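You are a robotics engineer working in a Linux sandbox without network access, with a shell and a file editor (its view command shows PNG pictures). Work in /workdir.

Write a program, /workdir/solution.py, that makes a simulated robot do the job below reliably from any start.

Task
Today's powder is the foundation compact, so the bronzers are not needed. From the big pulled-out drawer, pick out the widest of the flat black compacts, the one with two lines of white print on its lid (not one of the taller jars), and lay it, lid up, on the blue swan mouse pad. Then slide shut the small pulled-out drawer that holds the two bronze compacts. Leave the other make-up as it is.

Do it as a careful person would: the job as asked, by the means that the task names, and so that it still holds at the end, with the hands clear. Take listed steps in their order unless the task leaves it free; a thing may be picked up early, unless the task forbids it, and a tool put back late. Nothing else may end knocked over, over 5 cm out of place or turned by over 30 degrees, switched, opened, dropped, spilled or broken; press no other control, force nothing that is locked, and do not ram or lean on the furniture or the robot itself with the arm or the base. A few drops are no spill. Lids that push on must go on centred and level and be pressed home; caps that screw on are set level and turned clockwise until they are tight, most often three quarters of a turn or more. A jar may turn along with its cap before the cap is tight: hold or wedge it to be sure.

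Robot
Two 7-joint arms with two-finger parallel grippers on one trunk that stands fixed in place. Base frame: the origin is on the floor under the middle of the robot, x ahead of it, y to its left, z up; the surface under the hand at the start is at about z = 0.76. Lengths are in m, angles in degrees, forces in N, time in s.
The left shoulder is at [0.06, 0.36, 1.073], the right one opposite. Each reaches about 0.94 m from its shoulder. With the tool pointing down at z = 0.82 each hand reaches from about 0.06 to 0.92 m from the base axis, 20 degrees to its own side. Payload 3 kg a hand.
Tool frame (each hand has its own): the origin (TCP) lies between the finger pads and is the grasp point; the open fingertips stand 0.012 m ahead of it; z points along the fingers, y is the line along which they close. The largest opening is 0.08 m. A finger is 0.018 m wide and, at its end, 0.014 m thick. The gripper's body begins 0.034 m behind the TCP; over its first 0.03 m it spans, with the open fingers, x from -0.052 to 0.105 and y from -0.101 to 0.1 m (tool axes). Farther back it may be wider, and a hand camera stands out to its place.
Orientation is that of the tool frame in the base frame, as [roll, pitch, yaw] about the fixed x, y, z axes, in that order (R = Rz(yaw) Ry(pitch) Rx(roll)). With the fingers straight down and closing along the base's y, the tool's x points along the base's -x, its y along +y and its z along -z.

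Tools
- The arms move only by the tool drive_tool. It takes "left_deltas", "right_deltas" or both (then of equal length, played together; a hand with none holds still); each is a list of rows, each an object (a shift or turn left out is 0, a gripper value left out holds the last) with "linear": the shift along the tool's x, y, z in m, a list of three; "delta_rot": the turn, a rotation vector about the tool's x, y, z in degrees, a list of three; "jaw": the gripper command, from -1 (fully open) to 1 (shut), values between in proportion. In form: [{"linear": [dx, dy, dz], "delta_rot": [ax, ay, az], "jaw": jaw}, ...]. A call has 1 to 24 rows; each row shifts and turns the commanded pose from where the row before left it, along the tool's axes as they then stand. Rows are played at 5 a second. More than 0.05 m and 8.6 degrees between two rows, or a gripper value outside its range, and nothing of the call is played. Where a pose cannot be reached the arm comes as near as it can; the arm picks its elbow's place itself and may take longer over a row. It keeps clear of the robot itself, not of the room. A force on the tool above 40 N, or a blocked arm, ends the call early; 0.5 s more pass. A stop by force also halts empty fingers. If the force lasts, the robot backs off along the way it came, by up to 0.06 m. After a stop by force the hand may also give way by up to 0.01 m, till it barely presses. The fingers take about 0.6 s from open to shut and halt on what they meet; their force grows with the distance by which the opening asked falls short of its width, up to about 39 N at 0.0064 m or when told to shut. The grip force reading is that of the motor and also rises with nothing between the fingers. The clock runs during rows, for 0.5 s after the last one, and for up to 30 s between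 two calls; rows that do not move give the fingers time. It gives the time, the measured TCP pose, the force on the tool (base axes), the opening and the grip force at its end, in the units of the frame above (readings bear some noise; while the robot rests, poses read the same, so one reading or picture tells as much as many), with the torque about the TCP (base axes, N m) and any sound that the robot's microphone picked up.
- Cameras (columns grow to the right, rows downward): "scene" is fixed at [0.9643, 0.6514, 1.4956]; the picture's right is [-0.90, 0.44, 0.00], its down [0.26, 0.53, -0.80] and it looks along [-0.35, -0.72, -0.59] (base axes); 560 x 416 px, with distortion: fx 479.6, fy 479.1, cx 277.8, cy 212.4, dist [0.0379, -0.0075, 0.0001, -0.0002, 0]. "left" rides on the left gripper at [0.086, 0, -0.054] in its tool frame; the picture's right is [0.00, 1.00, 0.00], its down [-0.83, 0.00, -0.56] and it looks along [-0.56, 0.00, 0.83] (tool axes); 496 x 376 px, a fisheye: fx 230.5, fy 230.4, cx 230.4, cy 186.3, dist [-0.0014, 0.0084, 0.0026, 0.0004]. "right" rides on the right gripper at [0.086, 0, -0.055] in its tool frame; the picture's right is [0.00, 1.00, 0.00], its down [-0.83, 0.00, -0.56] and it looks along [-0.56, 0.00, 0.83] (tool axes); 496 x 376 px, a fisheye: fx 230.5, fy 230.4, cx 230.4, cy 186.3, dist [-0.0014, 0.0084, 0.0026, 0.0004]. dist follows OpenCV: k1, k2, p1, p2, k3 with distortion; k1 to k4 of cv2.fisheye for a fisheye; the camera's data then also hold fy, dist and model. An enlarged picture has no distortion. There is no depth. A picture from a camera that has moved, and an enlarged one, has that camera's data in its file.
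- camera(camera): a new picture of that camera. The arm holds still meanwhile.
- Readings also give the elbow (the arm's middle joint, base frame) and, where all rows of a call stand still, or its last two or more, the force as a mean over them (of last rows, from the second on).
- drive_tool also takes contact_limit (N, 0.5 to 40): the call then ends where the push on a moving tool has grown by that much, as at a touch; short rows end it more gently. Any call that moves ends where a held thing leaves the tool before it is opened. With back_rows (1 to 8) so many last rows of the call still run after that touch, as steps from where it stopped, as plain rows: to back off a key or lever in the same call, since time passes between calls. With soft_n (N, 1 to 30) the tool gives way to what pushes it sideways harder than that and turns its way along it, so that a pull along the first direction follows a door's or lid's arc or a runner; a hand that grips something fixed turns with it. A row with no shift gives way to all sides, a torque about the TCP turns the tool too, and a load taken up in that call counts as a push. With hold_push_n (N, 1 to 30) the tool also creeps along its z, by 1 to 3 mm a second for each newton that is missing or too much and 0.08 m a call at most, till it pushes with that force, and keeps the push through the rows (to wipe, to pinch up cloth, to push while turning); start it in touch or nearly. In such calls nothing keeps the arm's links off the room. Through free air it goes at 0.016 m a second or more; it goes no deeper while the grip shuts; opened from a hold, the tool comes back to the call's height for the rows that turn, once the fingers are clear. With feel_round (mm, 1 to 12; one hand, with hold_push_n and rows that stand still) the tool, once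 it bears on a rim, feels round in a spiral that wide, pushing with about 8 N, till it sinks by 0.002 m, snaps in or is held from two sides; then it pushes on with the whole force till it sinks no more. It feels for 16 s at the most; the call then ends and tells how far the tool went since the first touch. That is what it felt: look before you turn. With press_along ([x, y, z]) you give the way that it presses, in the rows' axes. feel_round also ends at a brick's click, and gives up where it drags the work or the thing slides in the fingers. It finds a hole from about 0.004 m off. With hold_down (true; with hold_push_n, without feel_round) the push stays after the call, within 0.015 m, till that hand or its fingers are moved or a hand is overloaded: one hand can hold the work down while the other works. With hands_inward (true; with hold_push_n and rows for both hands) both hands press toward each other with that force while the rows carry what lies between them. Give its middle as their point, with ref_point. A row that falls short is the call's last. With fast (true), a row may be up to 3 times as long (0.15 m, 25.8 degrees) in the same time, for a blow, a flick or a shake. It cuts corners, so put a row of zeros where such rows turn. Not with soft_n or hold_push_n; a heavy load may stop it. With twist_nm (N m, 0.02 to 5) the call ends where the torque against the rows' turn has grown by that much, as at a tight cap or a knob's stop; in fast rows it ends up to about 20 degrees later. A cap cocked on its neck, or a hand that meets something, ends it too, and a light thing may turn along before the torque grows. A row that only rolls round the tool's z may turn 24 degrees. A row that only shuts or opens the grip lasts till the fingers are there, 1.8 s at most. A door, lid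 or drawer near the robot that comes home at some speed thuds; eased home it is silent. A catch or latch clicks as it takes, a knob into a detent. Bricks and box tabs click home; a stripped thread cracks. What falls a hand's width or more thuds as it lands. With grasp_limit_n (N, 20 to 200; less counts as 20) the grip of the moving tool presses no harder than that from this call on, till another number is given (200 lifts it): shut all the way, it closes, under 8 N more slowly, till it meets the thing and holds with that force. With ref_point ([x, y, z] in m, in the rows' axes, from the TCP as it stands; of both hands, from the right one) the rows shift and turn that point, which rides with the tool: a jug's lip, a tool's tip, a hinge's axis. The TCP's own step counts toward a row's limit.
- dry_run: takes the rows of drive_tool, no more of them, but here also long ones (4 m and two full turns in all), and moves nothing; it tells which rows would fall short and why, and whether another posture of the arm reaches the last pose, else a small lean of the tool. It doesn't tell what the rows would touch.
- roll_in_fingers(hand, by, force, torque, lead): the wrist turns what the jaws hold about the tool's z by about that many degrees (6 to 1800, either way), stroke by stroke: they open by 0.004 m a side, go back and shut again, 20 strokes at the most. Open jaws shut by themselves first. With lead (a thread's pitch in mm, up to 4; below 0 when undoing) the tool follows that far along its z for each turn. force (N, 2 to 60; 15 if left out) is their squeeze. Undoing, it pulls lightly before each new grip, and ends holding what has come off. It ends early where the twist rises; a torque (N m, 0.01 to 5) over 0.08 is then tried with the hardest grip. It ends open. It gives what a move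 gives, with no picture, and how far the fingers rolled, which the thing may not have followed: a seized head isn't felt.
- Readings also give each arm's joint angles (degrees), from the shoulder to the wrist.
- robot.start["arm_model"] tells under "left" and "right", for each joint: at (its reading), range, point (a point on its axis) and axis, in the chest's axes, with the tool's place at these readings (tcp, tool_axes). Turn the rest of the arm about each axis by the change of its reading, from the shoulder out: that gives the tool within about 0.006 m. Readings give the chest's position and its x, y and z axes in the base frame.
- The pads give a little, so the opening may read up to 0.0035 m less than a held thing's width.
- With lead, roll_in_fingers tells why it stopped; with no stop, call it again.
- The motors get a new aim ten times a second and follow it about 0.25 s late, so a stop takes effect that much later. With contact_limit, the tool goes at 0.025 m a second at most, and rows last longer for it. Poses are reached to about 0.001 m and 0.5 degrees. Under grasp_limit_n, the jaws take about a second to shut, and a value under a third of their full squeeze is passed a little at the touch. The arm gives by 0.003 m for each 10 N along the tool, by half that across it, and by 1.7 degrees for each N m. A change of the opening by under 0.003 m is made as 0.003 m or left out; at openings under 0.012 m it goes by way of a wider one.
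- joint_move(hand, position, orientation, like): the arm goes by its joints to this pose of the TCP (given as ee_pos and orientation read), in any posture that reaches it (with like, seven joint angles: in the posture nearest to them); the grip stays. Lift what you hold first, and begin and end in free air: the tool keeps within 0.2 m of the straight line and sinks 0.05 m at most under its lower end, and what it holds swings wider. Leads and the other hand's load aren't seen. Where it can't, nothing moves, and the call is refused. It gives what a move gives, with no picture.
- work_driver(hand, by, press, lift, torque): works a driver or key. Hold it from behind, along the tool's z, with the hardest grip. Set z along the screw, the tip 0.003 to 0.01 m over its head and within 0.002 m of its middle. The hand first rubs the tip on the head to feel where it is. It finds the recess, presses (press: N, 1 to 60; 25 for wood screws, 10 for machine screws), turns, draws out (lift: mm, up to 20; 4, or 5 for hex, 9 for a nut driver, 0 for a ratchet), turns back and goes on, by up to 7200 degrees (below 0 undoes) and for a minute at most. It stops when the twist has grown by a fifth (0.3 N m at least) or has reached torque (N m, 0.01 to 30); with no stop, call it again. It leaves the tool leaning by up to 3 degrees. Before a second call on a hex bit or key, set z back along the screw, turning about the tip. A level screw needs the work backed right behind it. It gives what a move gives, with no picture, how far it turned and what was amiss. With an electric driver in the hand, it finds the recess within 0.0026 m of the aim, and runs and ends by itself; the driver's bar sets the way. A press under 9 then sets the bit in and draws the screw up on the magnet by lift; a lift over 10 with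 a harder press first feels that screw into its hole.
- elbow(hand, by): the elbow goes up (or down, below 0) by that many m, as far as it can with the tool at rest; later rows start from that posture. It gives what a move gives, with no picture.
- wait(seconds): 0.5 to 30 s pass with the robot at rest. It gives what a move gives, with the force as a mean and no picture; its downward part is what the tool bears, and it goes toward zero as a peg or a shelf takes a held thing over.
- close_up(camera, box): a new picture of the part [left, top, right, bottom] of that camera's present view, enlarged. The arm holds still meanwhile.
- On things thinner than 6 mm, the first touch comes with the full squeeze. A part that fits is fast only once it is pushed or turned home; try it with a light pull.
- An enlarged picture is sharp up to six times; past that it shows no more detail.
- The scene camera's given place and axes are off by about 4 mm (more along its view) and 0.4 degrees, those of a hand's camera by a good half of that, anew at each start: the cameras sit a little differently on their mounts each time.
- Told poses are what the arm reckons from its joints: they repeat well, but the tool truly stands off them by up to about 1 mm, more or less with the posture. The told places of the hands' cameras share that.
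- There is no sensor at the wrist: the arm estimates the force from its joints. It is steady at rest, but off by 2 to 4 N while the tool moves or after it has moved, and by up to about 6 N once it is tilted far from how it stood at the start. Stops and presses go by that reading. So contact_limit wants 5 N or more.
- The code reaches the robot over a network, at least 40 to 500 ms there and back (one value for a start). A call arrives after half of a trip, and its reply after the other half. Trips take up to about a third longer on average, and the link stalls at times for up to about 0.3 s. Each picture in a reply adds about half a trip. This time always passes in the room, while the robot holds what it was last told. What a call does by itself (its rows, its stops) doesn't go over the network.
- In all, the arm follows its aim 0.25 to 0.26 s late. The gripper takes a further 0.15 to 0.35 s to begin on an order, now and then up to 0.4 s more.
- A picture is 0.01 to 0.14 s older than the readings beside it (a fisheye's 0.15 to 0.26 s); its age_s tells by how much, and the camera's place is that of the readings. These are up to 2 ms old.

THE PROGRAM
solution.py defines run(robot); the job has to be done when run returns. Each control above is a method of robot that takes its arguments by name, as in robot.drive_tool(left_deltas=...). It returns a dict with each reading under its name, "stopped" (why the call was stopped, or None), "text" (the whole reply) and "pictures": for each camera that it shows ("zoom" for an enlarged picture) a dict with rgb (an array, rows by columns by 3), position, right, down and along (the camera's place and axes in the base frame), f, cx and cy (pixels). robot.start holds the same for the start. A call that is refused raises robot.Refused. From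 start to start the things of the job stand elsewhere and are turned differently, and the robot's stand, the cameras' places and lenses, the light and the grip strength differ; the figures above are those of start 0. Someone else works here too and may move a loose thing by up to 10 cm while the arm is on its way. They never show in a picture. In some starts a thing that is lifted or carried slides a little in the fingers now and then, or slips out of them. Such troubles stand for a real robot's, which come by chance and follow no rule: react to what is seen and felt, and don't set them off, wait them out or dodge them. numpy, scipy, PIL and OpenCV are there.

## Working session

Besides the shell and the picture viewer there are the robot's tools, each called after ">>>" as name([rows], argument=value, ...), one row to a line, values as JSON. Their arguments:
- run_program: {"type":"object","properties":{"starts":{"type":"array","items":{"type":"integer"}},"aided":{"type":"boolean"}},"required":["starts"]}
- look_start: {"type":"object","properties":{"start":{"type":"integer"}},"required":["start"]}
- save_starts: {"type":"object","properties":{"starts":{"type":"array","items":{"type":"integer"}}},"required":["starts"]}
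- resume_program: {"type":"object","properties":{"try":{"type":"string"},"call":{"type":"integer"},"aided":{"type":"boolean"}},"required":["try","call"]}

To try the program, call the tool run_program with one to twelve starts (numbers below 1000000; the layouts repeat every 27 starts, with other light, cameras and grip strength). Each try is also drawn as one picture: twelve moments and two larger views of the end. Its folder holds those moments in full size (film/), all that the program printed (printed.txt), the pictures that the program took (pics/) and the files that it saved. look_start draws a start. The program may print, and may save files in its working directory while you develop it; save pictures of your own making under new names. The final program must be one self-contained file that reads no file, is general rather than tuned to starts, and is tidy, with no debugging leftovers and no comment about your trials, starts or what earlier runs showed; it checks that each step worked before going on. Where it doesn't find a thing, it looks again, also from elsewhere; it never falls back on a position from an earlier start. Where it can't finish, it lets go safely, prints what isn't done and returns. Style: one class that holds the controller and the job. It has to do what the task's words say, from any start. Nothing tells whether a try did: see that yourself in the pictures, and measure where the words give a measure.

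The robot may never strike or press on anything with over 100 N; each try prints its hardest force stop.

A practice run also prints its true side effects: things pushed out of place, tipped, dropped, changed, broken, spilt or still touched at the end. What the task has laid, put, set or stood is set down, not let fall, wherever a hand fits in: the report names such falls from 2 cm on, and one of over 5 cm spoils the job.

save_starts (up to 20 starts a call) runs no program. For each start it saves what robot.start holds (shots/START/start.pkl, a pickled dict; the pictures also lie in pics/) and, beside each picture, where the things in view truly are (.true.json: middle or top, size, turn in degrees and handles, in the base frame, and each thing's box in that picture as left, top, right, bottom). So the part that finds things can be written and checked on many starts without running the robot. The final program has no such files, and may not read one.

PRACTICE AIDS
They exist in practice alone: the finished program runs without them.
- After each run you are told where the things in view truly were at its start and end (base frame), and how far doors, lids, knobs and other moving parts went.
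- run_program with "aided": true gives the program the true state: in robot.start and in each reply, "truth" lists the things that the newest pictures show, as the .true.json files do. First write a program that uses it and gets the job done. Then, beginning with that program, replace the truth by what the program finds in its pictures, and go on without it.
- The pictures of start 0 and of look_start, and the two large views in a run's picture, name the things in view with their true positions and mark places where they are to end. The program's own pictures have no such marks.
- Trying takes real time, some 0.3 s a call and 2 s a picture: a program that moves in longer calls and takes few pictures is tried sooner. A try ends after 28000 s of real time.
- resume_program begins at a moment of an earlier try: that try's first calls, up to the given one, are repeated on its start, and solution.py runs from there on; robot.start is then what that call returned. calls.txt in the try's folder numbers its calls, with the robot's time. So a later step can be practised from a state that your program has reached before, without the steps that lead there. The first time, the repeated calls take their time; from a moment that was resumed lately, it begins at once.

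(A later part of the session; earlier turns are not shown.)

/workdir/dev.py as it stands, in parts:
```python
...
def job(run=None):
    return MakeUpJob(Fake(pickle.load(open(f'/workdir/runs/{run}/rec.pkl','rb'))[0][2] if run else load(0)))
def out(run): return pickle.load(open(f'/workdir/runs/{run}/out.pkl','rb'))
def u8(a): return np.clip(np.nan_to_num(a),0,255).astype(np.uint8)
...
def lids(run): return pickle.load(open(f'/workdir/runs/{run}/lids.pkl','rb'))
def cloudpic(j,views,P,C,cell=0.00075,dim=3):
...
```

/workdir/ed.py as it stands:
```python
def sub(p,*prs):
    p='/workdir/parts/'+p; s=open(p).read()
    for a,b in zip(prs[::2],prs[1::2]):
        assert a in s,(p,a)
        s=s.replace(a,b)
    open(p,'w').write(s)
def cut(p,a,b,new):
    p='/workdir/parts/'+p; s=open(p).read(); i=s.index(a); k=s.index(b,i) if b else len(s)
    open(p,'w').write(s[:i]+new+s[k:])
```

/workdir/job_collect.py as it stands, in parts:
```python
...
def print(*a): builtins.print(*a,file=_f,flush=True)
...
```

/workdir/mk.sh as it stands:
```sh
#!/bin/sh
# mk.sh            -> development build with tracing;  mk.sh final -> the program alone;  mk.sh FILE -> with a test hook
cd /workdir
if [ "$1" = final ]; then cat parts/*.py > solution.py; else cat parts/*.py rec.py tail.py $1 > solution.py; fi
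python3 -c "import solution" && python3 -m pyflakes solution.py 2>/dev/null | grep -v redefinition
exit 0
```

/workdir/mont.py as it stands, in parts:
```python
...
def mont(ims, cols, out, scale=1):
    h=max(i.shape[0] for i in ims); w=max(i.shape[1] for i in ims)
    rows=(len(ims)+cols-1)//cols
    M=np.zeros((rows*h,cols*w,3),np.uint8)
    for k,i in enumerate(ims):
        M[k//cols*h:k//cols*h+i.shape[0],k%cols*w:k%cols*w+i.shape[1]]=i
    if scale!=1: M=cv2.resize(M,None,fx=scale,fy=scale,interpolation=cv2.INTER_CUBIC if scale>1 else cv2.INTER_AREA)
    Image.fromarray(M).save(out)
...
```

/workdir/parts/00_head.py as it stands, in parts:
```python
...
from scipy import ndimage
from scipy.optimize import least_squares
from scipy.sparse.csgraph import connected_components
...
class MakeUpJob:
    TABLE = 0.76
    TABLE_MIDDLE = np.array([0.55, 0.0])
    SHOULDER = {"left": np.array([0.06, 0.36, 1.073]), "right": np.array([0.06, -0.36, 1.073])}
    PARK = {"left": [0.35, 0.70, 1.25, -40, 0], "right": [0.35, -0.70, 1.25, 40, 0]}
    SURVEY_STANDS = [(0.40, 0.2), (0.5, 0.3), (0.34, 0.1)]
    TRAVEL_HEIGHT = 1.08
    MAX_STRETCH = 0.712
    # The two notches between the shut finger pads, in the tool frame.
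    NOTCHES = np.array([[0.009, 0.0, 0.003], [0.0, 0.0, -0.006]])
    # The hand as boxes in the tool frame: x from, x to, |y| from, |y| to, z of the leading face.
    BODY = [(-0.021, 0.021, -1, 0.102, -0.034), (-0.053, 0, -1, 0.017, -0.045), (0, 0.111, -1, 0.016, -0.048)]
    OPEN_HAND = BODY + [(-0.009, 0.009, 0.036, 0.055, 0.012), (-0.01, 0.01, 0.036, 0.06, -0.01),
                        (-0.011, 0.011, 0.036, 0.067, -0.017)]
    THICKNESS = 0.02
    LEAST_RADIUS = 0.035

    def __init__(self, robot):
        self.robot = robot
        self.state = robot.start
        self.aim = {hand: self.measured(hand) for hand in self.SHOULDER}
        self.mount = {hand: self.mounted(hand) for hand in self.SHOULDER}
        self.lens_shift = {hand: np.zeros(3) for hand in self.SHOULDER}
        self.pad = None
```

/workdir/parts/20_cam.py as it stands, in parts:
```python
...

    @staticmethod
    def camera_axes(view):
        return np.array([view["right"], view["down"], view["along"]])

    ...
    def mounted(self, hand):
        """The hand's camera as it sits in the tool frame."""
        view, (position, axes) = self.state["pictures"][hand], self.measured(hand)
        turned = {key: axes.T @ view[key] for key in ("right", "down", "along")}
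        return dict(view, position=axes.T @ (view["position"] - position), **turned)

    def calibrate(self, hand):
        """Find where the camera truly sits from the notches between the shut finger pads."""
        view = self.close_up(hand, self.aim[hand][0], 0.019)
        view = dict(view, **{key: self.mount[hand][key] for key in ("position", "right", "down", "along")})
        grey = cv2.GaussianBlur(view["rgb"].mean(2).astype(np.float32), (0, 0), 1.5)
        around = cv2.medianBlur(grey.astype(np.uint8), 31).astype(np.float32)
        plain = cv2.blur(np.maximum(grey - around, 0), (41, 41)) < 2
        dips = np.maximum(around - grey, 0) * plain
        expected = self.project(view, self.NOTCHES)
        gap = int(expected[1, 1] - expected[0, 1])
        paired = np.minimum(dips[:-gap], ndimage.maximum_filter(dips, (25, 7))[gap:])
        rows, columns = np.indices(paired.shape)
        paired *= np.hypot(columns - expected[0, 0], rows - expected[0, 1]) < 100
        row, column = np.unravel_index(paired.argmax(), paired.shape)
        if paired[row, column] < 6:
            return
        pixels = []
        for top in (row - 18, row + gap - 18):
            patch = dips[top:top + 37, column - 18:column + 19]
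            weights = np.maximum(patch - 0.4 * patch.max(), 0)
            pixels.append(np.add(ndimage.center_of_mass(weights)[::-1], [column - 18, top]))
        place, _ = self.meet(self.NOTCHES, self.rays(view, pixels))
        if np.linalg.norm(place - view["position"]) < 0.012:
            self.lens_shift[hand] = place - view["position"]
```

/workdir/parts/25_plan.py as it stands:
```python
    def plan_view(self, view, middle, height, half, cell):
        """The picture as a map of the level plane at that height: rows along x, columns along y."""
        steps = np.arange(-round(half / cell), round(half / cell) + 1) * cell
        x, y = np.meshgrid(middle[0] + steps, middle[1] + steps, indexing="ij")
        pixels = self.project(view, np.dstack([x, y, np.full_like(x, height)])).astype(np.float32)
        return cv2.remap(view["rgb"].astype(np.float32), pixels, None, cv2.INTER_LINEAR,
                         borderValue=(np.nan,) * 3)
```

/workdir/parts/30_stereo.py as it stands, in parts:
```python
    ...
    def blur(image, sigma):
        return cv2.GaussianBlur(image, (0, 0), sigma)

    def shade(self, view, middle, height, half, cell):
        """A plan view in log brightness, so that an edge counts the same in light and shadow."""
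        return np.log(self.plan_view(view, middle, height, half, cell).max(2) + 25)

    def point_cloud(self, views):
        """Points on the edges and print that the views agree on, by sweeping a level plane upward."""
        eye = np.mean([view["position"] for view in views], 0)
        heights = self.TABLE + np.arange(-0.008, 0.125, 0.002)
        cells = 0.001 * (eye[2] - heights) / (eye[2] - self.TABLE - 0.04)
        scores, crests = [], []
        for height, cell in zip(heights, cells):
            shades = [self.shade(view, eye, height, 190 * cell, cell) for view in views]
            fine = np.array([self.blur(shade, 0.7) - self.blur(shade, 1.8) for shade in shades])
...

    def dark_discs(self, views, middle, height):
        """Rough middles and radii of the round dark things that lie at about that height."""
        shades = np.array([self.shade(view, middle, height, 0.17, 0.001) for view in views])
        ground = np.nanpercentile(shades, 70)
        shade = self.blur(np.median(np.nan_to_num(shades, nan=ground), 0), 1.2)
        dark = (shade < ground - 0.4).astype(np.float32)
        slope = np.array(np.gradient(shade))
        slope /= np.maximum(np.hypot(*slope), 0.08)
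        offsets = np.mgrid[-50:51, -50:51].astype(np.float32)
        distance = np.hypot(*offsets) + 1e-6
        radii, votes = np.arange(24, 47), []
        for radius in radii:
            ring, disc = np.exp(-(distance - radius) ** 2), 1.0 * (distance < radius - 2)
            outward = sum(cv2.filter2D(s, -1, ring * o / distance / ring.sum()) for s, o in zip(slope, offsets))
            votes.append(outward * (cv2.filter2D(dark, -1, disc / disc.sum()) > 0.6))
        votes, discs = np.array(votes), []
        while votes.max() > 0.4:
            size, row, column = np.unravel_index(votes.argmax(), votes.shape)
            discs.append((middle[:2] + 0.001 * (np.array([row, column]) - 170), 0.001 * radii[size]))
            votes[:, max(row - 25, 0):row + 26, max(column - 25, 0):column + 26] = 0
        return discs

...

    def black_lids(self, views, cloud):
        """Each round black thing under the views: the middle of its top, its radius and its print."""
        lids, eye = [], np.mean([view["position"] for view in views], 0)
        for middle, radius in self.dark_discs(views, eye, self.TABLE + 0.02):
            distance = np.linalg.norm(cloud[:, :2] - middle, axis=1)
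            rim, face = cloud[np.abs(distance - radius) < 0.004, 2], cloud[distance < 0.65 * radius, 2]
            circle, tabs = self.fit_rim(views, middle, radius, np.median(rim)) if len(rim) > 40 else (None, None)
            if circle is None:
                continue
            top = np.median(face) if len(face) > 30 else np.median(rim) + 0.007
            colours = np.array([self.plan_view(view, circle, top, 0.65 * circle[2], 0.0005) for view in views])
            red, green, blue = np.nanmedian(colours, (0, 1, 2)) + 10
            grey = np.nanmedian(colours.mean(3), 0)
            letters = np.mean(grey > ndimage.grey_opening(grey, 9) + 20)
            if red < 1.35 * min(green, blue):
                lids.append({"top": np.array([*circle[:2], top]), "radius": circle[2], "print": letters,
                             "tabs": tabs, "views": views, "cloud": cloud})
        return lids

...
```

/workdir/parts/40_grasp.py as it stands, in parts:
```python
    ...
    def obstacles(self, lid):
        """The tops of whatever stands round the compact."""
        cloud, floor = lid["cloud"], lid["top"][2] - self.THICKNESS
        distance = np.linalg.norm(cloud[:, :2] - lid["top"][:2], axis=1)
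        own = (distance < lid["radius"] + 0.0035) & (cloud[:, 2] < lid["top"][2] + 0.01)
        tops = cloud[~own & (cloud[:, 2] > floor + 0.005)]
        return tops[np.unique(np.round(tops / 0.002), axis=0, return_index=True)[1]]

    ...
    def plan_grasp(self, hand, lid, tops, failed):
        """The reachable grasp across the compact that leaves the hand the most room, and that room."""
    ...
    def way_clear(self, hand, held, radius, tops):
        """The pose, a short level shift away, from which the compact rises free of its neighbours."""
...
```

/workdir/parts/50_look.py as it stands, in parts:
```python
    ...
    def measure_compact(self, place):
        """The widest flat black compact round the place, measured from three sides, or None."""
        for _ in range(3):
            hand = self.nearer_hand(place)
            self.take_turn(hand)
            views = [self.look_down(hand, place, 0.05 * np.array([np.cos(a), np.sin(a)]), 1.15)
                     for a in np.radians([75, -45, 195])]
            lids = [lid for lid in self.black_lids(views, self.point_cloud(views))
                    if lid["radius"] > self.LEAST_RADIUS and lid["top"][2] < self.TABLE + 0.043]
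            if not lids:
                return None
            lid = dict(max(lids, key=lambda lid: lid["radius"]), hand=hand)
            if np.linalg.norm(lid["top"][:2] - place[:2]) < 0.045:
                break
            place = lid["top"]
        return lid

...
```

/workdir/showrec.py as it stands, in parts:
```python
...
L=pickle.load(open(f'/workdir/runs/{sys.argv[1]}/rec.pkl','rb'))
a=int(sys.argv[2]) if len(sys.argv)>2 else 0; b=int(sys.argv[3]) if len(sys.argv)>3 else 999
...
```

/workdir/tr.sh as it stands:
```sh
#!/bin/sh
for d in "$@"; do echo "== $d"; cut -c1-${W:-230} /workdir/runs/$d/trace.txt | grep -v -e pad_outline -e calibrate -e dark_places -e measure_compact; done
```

```bash
cd /workdir && cat rec.py tail.py ev.py showrec.py mont.py; ./tr.sh 015_start3; ls runs/015_start3 runs/015_start3/film v | head -100
```

```text
# ---- development only
import pickle, builtins
class Rec:
    def __init__(s, robot):
        s.r = robot; s.start = robot.start; s.Refused = robot.Refused; s.log = [('start', {}, robot.start)]
    def __getattr__(s, n):
        def f(**k):
            r = getattr(s.r, n)(**k); s.log.append((n, k, r)); return r
        return f
    def save(s): pickle.dump(s.log, open('rec.pkl', 'wb'))


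def _short(x, d=0):
    if isinstance(x, np.ndarray): return str(np.round(x, 4).tolist()) if x.size <= 8 else 'arr%s' % (x.shape,)
    if isinstance(x, dict): return 'view' if 'rgb' in x else '{' + ','.join(k + ':' + _short(v) for k, v in x.items() if k not in ('views', 'cloud')) + '}'
    if isinstance(x, (list, tuple)): return '[' + ','.join(_short(v) for v in x[:6]) + ']'
    if isinstance(x, (float, np.floating)): return '%.4f' % x
    return str(x)
_tf = None
def _wrap(n):
    f = getattr(MakeUpJob, n)
    def g(self, *a, **k):
        r = f(self, *a, **k)
        builtins.print(len(self.robot.log) - 1, self.state.get('time'), n, _short(r), file=_tf, flush=True)
        if n == 'measure_compact' and r: _lids.append(r)
        return r
    setattr(MakeUpJob, n, g)
_lids = []
for _n in ('pad_outline dark_places black_lids measure_compact plan_grasp lid_shift pick way_clear landing carry set_down bronzers knobs find_knob push_knob calibrate '
           'plan_drag drag turn_over').split():
    if hasattr(MakeUpJob, _n): _wrap(_n)
def run(robot):
    global _tf
    _tf = open('trace.txt', 'w'); r = Rec(robot); j = MakeUpJob(r)
    try: HOOK(j) if 'HOOK' in globals() else j.run()
    finally:
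        builtins.print('shift', _short(j.lens_shift), file=_tf, flush=True); r.save(); pickle.dump(_lids, open('lids.pkl', 'wb'))
# events of recorded runs: stops, losses, true places of the compact relative to its start
import sys,pickle,numpy as np
for run in sys.argv[1:]:
    L=pickle.load(open(f'/workdir/runs/{run}/rec.pkl','rb')); C=None; held={'left':False,'right':False}; out=[]; pad=None
    for i,(n,k,r) in enumerate(L):
        T={t['name']:t for t in r.get('truth') or []}; c=T.get('large black compact')
        if c and C is None: C=np.array(c['centre'])*[1,1,0]
        rel=lambda p:np.round((np.array(p)-(C if C is not None else 0))*1e3).astype(int).tolist()
        p=T.get('swan mouse pad')
        if p:
            q=np.array(p.get('top',p.get('centre')))[:2]
            if pad is not None and np.linalg.norm(q-pad)>0.01: out.append(f'{i} PAD MOVED {pad}->{q}')
            pad=q
        if n!='drive_tool': continue
        h='left' if 'left_deltas' in k else 'right'; now=r[h+'_opening']>0.06 and r[h+'_grip_force']>8
        s=(r['stopped'] or '').split(':')[1][:24] if r['stopped'] and ':' in r['stopped'] else (r['stopped'] or '')
        if 'out of reach' in r['text']: s+=' OUT '+[l for l in r['text'].split('\n') if 'out of reach' in l][0][-70:]
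        if s or now!=held[h]: out.append(f"{i}{h[0]} {'hold' if now else 'free'} {s} tcp{rel(r[h+'_ee_pos'])}"+(f" c{rel(c['centre'])} t{c.get('tilt')}" if c else ''))
        held[h]=now
    print(run,len(L),'\n   '+'\n   '.join(out))
import sys,pickle,numpy as np
L=pickle.load(open(f'/workdir/runs/{sys.argv[1]}/rec.pkl','rb'))
a=int(sys.argv[2]) if len(sys.argv)>2 else 0; b=int(sys.argv[3]) if len(sys.argv)>3 else 999
for i,(n,k,r) in enumerate(L):
    if not a<=i<=b: continue
    h='right' if 'right_deltas' in k else 'left'
    if h+'_ee_pos' in r:
        ex=[l for l in r['text'].split('\n') if not any(l.startswith(p) for p in('time','left_','right_','chest')) and 'joints allow' not in l]
        print(i,n[:5],h[0],len(k.get(h+'_deltas',[])),r['time'],r[h+'_ee_pos'],r[h+'_orientation'],r[h+'_opening'],r[h+'_wrist_force'],np.round(r[h+'_joint angles']).astype(int).tolist(),' '.join(ex)[:230])
    else: print(i,n,k if n!='dry_run' else r['text'][:200])
import sys, pickle, numpy as np, cv2
from PIL import Image
def mont(ims, cols, out, scale=1):
    h=max(i.shape[0] for i in ims); w=max(i.shape[1] for i in ims)
    rows=(len(ims)+cols-1)//cols
    M=np.zeros((rows*h,cols*w,3),np.uint8)
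    for k,i in enumerate(ims):
        M[k//cols*h:k//cols*h+i.shape[0],k%cols*w:k%cols*w+i.shape[1]]=i
    if scale!=1: M=cv2.resize(M,None,fx=scale,fy=scale,interpolation=cv2.INTER_CUBIC if scale>1 else cv2.INTER_AREA)
    Image.fromarray(M).save(out)
def load(s): return pickle.load(open(f'/workdir/shots/{s}/start.pkl','rb'))
== 015_start3
26 32.8 black_lids [{top:[0.8396, 0.0296, 0.7883],radius:0.0286,print:0.0754,tabs:arr(70, 3)},{top:[0.7686, 0.0238, 0.7923],radius:0.0387,print:0.0951,tabs:arr(40, 3)},{top:[0.7982, 0.1048, 0.7891],radius:0.0317,print:0.0704,tabs:
26 32.8 plan_grasp [[0.7686, 0.0238, 0.7858, -13.3836, 0.0],0.0060]
30 47.2 lid_shift [-0.0012, 0.001]
31 49.6 pick False
42 66.8 black_lids [{top:[0.8396, 0.0296, 0.7884],radius:0.0287,print:0.0798,tabs:arr(59, 3)},{top:[0.7685, 0.0239, 0.7924],radius:0.0387,print:0.1021,tabs:arr(43, 3)},{top:[0.7981, 0.1048, 0.7891],radius:0.0317,print:0.0735,tabs:
42 66.8 plan_grasp [[0.7685, 0.0239, 0.7859, -13.3781, 0.0],0.0055]
46 81.3 lid_shift [-0.0012, 0.0012]
47 83.5 pick False
58 101.0 black_lids [{top:[0.8393, 0.0296, 0.7896],radius:0.0287,print:0.0777,tabs:arr(61, 3)},{top:[0.7684, 0.0239, 0.7933],radius:0.0386,print:0.0982,tabs:arr(41, 3)},{top:[0.798, 0.1048, 0.7899],radius:0.0315,print:0.0721,tabs:
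58 101.0 plan_grasp [[0.7684, 0.0239, 0.7868, -25.384, 0.0],0.0090]
62 115.8 lid_shift [-0.0018, 0.0012]
63 118.6 pick False
74 136.1 black_lids [{top:[0.8395, 0.0296, 0.7878],radius:0.0287,print:0.0780,tabs:arr(67, 3)},{top:[0.7683, 0.0239, 0.7917],radius:0.0387,print:0.0993,tabs:arr(44, 3)},{top:[0.798, 0.1049, 0.7886],radius:0.0318,print:0.0713,tabs:
74 136.1 plan_grasp [[0.7683, 0.0239, 0.7852, -46.3841, 8.0],0.0060]
78 149.3 lid_shift [-0.0005, 0.0012]
83 159.1 pick True
83 159.1 way_clear [0.7522, 0.0077, 0.7882, -46.3841, 8.0]
84 160.8 landing [[0.424, -0.12, 0.779, -46.3841, 8.0],True]
90 171.3 carry None
92 176.4 set_down None
104 199.2 black_lids [{top:[0.4207, -0.1252, 0.7847],radius:0.0390,print:0.0944,tabs:arr(55, 3)}]
114 214.4 bronzers [0.93, -0.23, 1.0]
120 223.6 knobs arr(4, 3)
120 223.6 find_knob [[0.7826, -0.1995, 1.0161],[0.9326, -0.2057, 1.0161]]
126 240.7 push_knob None
132 247.3 knobs arr(5, 3)
132 247.3 find_knob [[0.9282, -0.2053, 1.0161],[0.9339, -0.2056, 1.0161]]
137 257.0 push_knob None
143 265.2 knobs arr(5, 3)
143 265.2 find_knob [[0.9357, -0.2055, 1.0148],[0.9349, -0.2054, 1.0148]]
shift {left:[-0.0006, 0.0003, -0.0038],right:[0.0044, -0.0002, -0.0021]}
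runs/015_start3:
calls.txt
film
film.png
lids.pkl
pics
printed.txt
rec.pkl
solution.py
trace.txt

runs/015_start3/film:
00_0s.png
01_12s.png
02_26s.png
03_50s.png
04_78s.png
05_97s.png
06_119s.png
07_147s.png
08_172s.png
09_205s.png
10_234s.png
11_271s.png

v:
a.png
b.png
c.png
sc.png
t11.png
t11b.png
```

```bash
cd /workdir && cat > t1.py <<'E'
from dev import *
j=job('015_start3'); L=lids('015_start3')
l=L[0]; C=l['top']
ims=[cloudpic(j,l['views'],l['cloud'],C)]
ims.append(u8(j.plan_view(l['views'][0],C,0.79,0.18,0.00075)))
ims.append(u8(j.plan_view(l['views'][1],C,0.79,0.18,0.00075)))
ims.append(u8(j.plan_view(l['views'][2],C,0.79,0.18,0.00075)))
mont(ims,2,'v/a.png')
print([v['rgb'].shape for v in l['views']])
E
python3 t1.py; python3 ev.py 015_start3; python3 showrec.py 015_start3 27 33
```

```text
[(496, 496, 3), (496, 496, 3), (496, 496, 3)]
015_start3 145 
   31l free  the force on the tool c tcp[1, 0, 840] c[0, 0, 778] t0
   47l free  the force on the tool c tcp[0, -2, 841] c[0, 0, 778] t0
   63l free  the force on the tool c tcp[-1, 0, 830] c[0, 0, 778] t0
   83l hold  tcp[-1, 0, 786] c[0, 0, 778] t0
   91l hold  the force on the tool c tcp[-344, -146, 783] c[-344, -148, 772] t3
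   92l free  tcp[-345, -146, 783] c[-345, -149, 770] t0
27 drive l 24 43.7 [0.7532, 0.0322, 1.08] [180.0, -0.1, 167.0] 0.0798 [-0.9, -0.5, -0.6] [31, 50, -12, 43, 9, 88, 10] 
28 drive l 6 45.6 [0.7689, 0.0245, 0.861] [180.0, -0.1, 166.8] 0.0798 [-0.4, 0.5, 2.2] [33, 61, -14, 55, 13, 65, 7] 
29 wait l 0 47.2 [0.7688, 0.0243, 0.8609] [179.9, -0.1, 166.8] 0.0798 [-0.2, 0.0, 1.4] [33, 61, -14, 56, 13, 65, 7] 
30 close_up {'camera': 'left', 'box': [150, 109, 312, 270]}
31 drive l 11 49.6 [0.7693, 0.0246, 0.8401] [179.8, -0.1, 166.8] 0.0798 [0.4, -0.2, 2.0] [32, 63, -13, 55, 13, 64, 7] stopped in row 7 (left hand): the force on the tool changed by as much as was asked; the commanded pose now lies on the row's line, as far along as the tool got
32 drive l 5 51.3 [0.7691, 0.0248, 0.8794] [179.9, -0.1, 166.8] 0.0798 [-0.3, -1.0, -0.9] [33, 59, -13, 56, 12, 66, 8] 
33 drive l 5 53.0 [0.7519, 0.0338, 1.0795] [180.0, 0.0, 166.7] 0.0798 [2.2, -0.3, -1.3] [31, 48, -13, 45, 10, 87, 9] 
```

View /workdir/v/a.png

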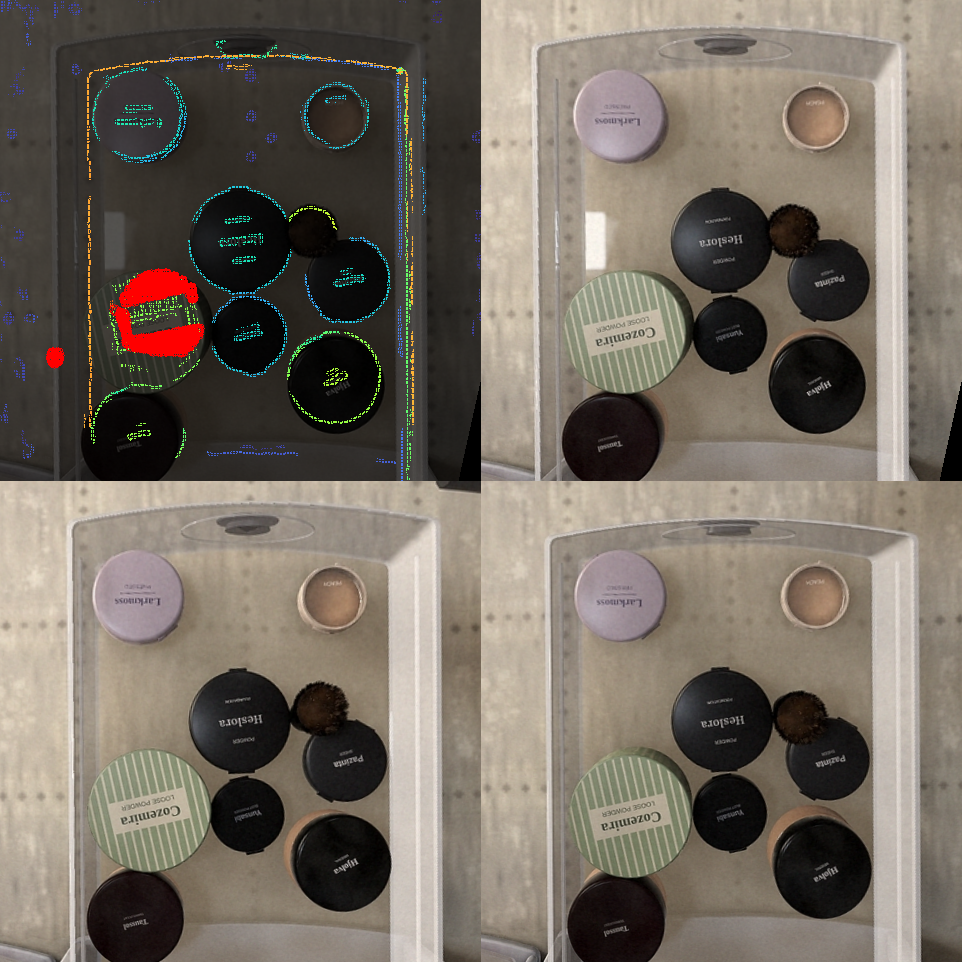

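```bash
cd /workdir && cat > t2.py <<'E'
from dev import *
ims=[]
for run in ['015_start3','015_start2','015_start4','015_start8','014_start5']:
    j=job(run); l=lids(run)[0]; views=l['views']; C=l['top']
    eye=np.mean([v['position'] for v in views],0)
    heights=j.TABLE+np.arange(-0.008,0.125,0.002); cells=0.001*(eye[2]-heights)/(eye[2]-j.TABLE-0.04)
    S=[];S2=[]
    for h,c in zip(heights,cells):
        sh=[j.shade(v,eye,h,190*c,c) for v in views]
        fine=np.array([j.blur(s,0.7)-j.blur(s,1.8) for s in sh])
        shared=j.blur(fine.mean(0)**2,2.2); S.append(np.nan_to_num(shared/(shared+j.blur(fine.var(0),2.2)+1e-5)))
    S=np.array(S)
    S2=np.array([j.blur(s,3) for s in S])
    row=[u8(j.plan_view(views[0],eye,0.80,0.19,0.001))]
    for A,th in ((S,0.6),(S2,0.5)):
        col=cv2.applyColorMap(u8((heights[A.argmax(0)]-0.752)/0.12*255),cv2.COLORMAP_TURBO)[...,::-1]
        row.append(u8(col*(A.max(0)>th)[...,None]))
    row.append(np.dstack([u8(S.max(0)*255)]*3))
    ims+= [r[100:330,70:320] for r in row]
mont(ims,4,'v/a.png')
E
python3 t2.py
```

```text
(no output)
```

View /workdir/v/a.png

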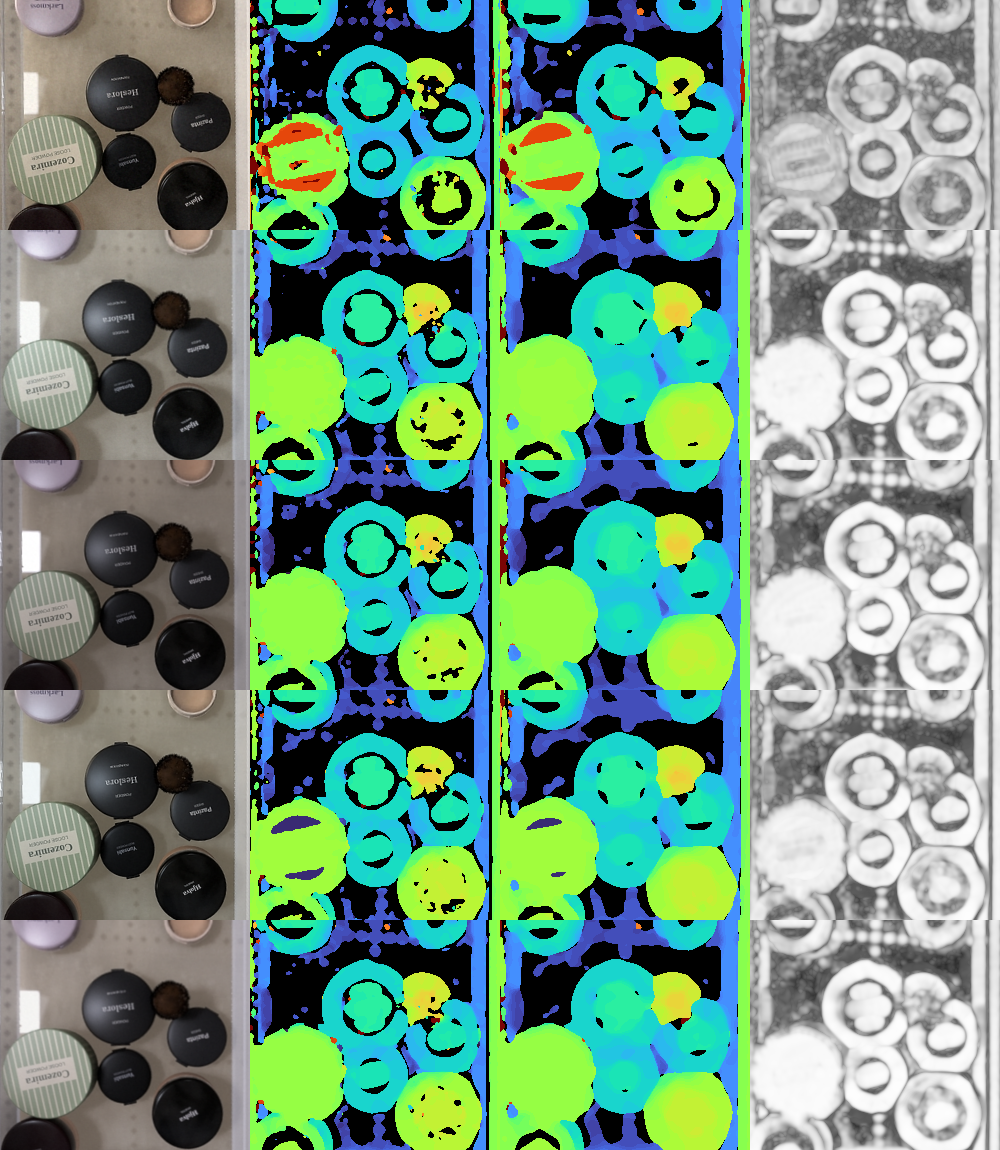

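```bash
cd /workdir && cat > t3.py <<'E'
from dev import *
def turned(v,rv):
    R=Rotation.from_rotvec(rv,degrees=True).as_matrix()
    return dict(v,**{k:R@np.array(v[k]) for k in('right','down','along')})
for run in ['015_start3','015_start2','015_start4','015_start8','014_start5']:
    j=job(run); l=lids(run)[0]; C=l['top']
    res=[]
    for a in np.arange(-0.9,0.91,0.3):
        views=[turned(v,[0,0,a]) for v in l['views']]
        eye=np.mean([v['position'] for v in views],0)
        heights=j.TABLE+np.arange(0.0,0.07,0.002); cells=0.001*(eye[2]-heights)/(eye[2]-j.TABLE-0.04)
        S=[]
        for h,c in zip(heights,cells):
            sh=[j.shade(v,eye,h,100*c,c) for v in views]
            fine=np.array([j.blur(s,0.7)-j.blur(s,1.8) for s in sh])
            shared=j.blur(fine.mean(0)**2,2.2); S.append(np.nan_to_num(shared/(shared+j.blur(fine.var(0),2.2)+1e-5)))
        res.append(np.percentile(np.max(S,0),75))
    t=time.time(); j.point_cloud(l['views']); print(run,np.round(res,3),time.time()-t)
E
python3 t3.py
```

```text
015_start3 [0.899 0.942 0.89  0.799 0.697 0.609 0.581] 4.3456871509552
015_start2 [0.719 0.81  0.907 0.957 0.934 0.845 0.744] 3.7110025882720947
015_start4 [0.775 0.886 0.954 0.949 0.869 0.774 0.679] 3.5629334449768066
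015_start8 [0.635 0.725 0.822 0.922 0.954 0.897 0.783] 3.428150177001953
014_start5 [0.726 0.817 0.912 0.965 0.953 0.878 0.787] 3.4751787185668945
```

```bash
cd /workdir && cat > e1.py <<'E'
from ed import *
cut('30_stereo.py','    def point_cloud(self, views):','    def dark_discs(','''    def sweep(self, views, heights, half):
        """For each level plane: how well the views agree on it, what they show there, and its cell size."""
        eye = np.mean([view["position"] for view in views], 0)
        cells = 0.001 * (eye[2] - heights) / (eye[2] - self.TABLE - 0.04)
        scores, pictures = [], []
        for height, cell in zip(heights, cells):
            shades = np.array([self.shade(view, eye, height, half * cell, cell) for view in views])
            fine = np.array([self.blur(shade, 0.7) - self.blur(shade, 1.8) for shade in shades])
            shared = self.blur(fine.mean(0) ** 2, 2.2)
            scores.append(np.nan_to_num(shared / (shared + self.blur(fine.var(0), 2.2) + 1e-5)))
            pictures.append(shades.mean(0))
        return np.array(scores), np.array(pictures), cells

    def aligned(self, views):
        """The views with the camera's slight twist on its mount taken out."""
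        def twisted(angle):
            turn = Rotation.from_euler("z", angle, degrees=True).as_matrix()
            return [dict(view, **{key: turn @ view[key] for key in self.AXES}) for view in views]

        def discord(angle):
            scores = self.sweep(twisted(angle), self.TABLE + np.arange(0, 0.06, 0.002), 90)[0]
            return -np.percentile(scores.max(0), 80)

        return twisted(minimize_scalar(discord, bounds=(-1.1, 1.1), method="bounded", options={"xatol": 0.08}).x)

    def point_clouds(self, views):
        """Exact points on edges and print, and rougher ones all over the dark things."""
        eye = np.mean([view["position"] for view in views], 0)
        heights = self.TABLE + np.arange(-0.008, 0.125, 0.002)
        scores, shades, cells = self.sweep(views, heights, 190)

        def points(scores, least, wanted):
            best = scores.argmax(0)
            rows, columns = np.indices(best.shape)
            good = (scores.max(0) > least) & wanted[best, rows, columns] & (best > 0) & (best < len(heights) - 1)
            best, rows, columns = best[good], rows[good], columns[good]
            below, at, above = (scores[best + k, rows, columns] for k in (-1, 0, 1))
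            between = 0.5 * (below - above) / np.minimum(below - 2 * at + above, -1e-6)
            cloud = np.column_stack([eye[0] + (rows - 190) * cells[best], eye[1] + (columns - 190) * cells[best],
                                     heights[best] + 0.002 * between])
            tree = cKDTree(cloud)
            _, groups = connected_components(tree.sparse_distance_matrix(tree, 0.004))
            return cloud[np.bincount(groups)[groups] >= 30]

        slope = np.nan_to_num(np.hypot(*np.gradient(ndimage.gaussian_filter(shades, (0, 0.7, 0.7)), axis=(1, 2))))
        edges = points(scores, 0.7, (slope > 0.6 * ndimage.maximum_filter(slope, (1, 9, 9)))
                       & (slope > 0.15 * ndimage.maximum_filter(slope, (1, 21, 21))))
        dark = shades < np.nanpercentile(shades[0], 70) - 0.7
        dark[:, ::2] = dark[:, :, ::2] = False
        solids = points(ndimage.gaussian_filter(scores, (0, 3, 3)), 0.5, dark)
        cloth = edges[edges[:, 2] < self.TABLE + 0.008, 2]
        error = np.clip(np.percentile(cloth, 35) - self.TABLE, -0.004, 0.004) if len(cloth) > 300 else 0.0
        return edges - [0, 0, error], solids - [0, 0, error]

''')
sub('30_stereo.py','def black_lids(self, views, cloud):','def black_lids(self, views):',
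'''        lids, eye = [], np.mean([view["position"] for view in views], 0)
''','''        lids, eye = [], np.mean([view["position"] for view in views], 0)
        cloud, solids = self.point_clouds(views)
''','''"tabs": tabs, "views": views, "cloud": cloud})''','''"tabs": tabs, "views": views, "cloud": cloud, "solids": solids})''')
sub('50_look.py','self.black_lids(views, self.point_cloud(views))','self.black_lids(self.aligned(views))')
sub('00_head.py','import least_squares','import least_squares, minimize_scalar','    TRAVEL_HEIGHT = 1.08\n','    TRAVEL_HEIGHT = 1.08\n    AXES = ("right", "down", "along")\n')
sub('20_cam.py','for key in ("right", "down", "along")}','for key in self.AXES}','for key in ("position", "right", "down", "along")})','for key in ("position", *self.AXES)})',
'''    @staticmethod
    def camera_axes(view):
        return np.array([view["right"], view["down"], view["along"]])''','''    def camera_axes(self, view):
        return np.array([view[key] for key in self.AXES])''')
cut('40_grasp.py','        cloud, floor = lid["cloud"]','        return tops[np.unique','''        cloud, solids, top = lid["cloud"], lid["solids"], lid["top"]

        def over_lid(points, margin):
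            return np.linalg.norm(points[:, :2] - top[:2], axis=1) < lid["radius"] + margin

        tops = np.concatenate([cloud[~over_lid(cloud, 0.0035) | (cloud[:, 2] > top[2] + 0.01)],
                               solids[~over_lid(solids, 0.0045)]])
        tops = tops[tops[:, 2] > top[2] - self.THICKNESS + 0.005]
''')
E
python3 e1.py; sed -i "s/not in ('views', 'cloud')/not in ('views', 'cloud', 'solids', 'tabs')/" tail.py
cat > t1.py <<'E'
from dev import *
ims=[]
for run in sys.argv[1:]:
    j=job(run); l=lids(run)[0]; C=l['top']
    t=time.time(); V=j.aligned(l['views']); t1=time.time(); L=j.black_lids(V); t2=time.time()
    l=max([x for x in L if x['top'][2]<0.803],key=lambda x:x['radius']); tops=j.obstacles(l)
    g,room=j.plan_grasp('left',l,tops,[]); t3=time.time()
    w=j.way_clear('left',g+[0,0,.003,0,0],l['radius'],tops)
    print(run,l['top'],round(l['radius'],4),g,round(room,4),(w-g)[:2],len(tops),np.round([t1-t,t2-t1,t3-t2,time.time()-t3],1))
    im=cloudpic(j,V,tops,l['top']); ims.append(im[60:400,70:410])
mont(ims,3,'v/a.png')
E
python3 t1.py 015_start3 015_start2 015_start4 015_start8 014_start5
```

```text
015_start3 [0.7686 0.0238 0.7921] 0.0387 [  0.7686   0.0238   0.7856 -46.3833   0.    ] 0.0055 [-0.0184 -0.0154] 5852 [1.6 4.6 1.4 0.1]
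015_start2 [0.7212 0.226  0.7937] 0.0386 [  0.7212   0.226    0.7872 -47.457    0.    ] 0.0051 [-0.0214 -0.018 ] 6252 [1.4 4.  2.2 0.1]
015_start4 [0.7687 0.0239 0.7936] 0.0386 [  0.7687   0.0239   0.7871 -46.3707   0.    ] 0.0056 [-0.0242 -0.014 ] 6250 [1.5 3.8 1.4 0.1]
015_start8 [0.7718 0.0238 0.7939] 0.0387 [  0.7718   0.0238   0.7874 -46.2832   0.    ] 0.0051 [-0.0184 -0.0154] 6164 [1.2 3.6 1.3 0.1]
014_start5 [0.7207 0.0754 0.7935] 0.0385 [  0.7207   0.0754   0.787  -47.3032   0.    ] 0.005 [-0.0214 -0.018 ] 6641 [1.4 3.7 2.1 0.1]
```

View /workdir/v/a.png

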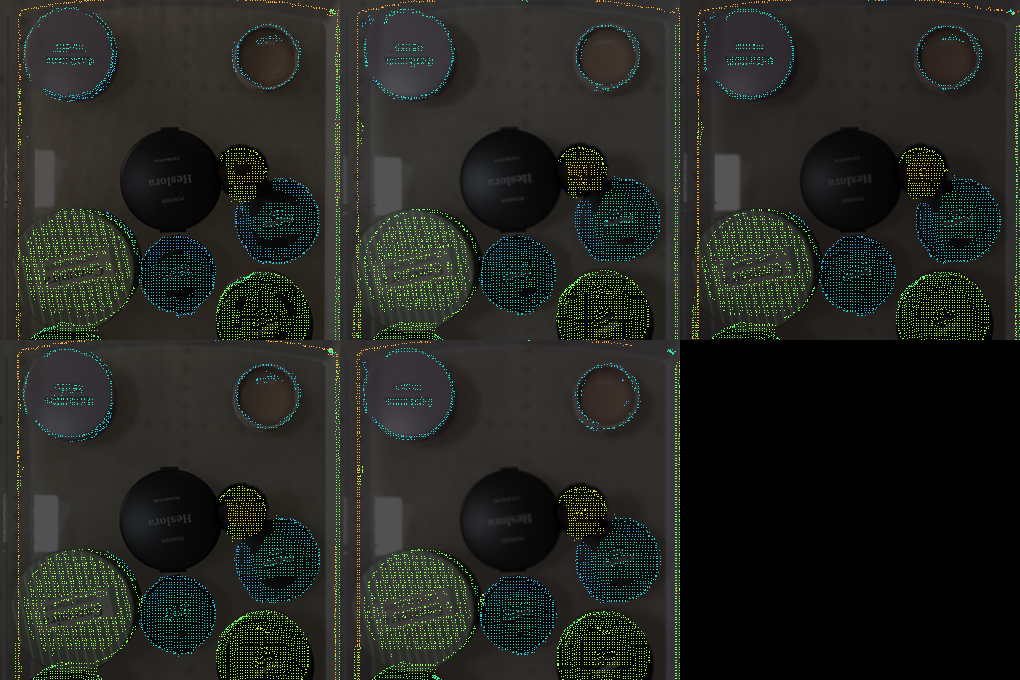

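```bash
cd /workdir && ./mk.sh
```

```text
(no output)
```

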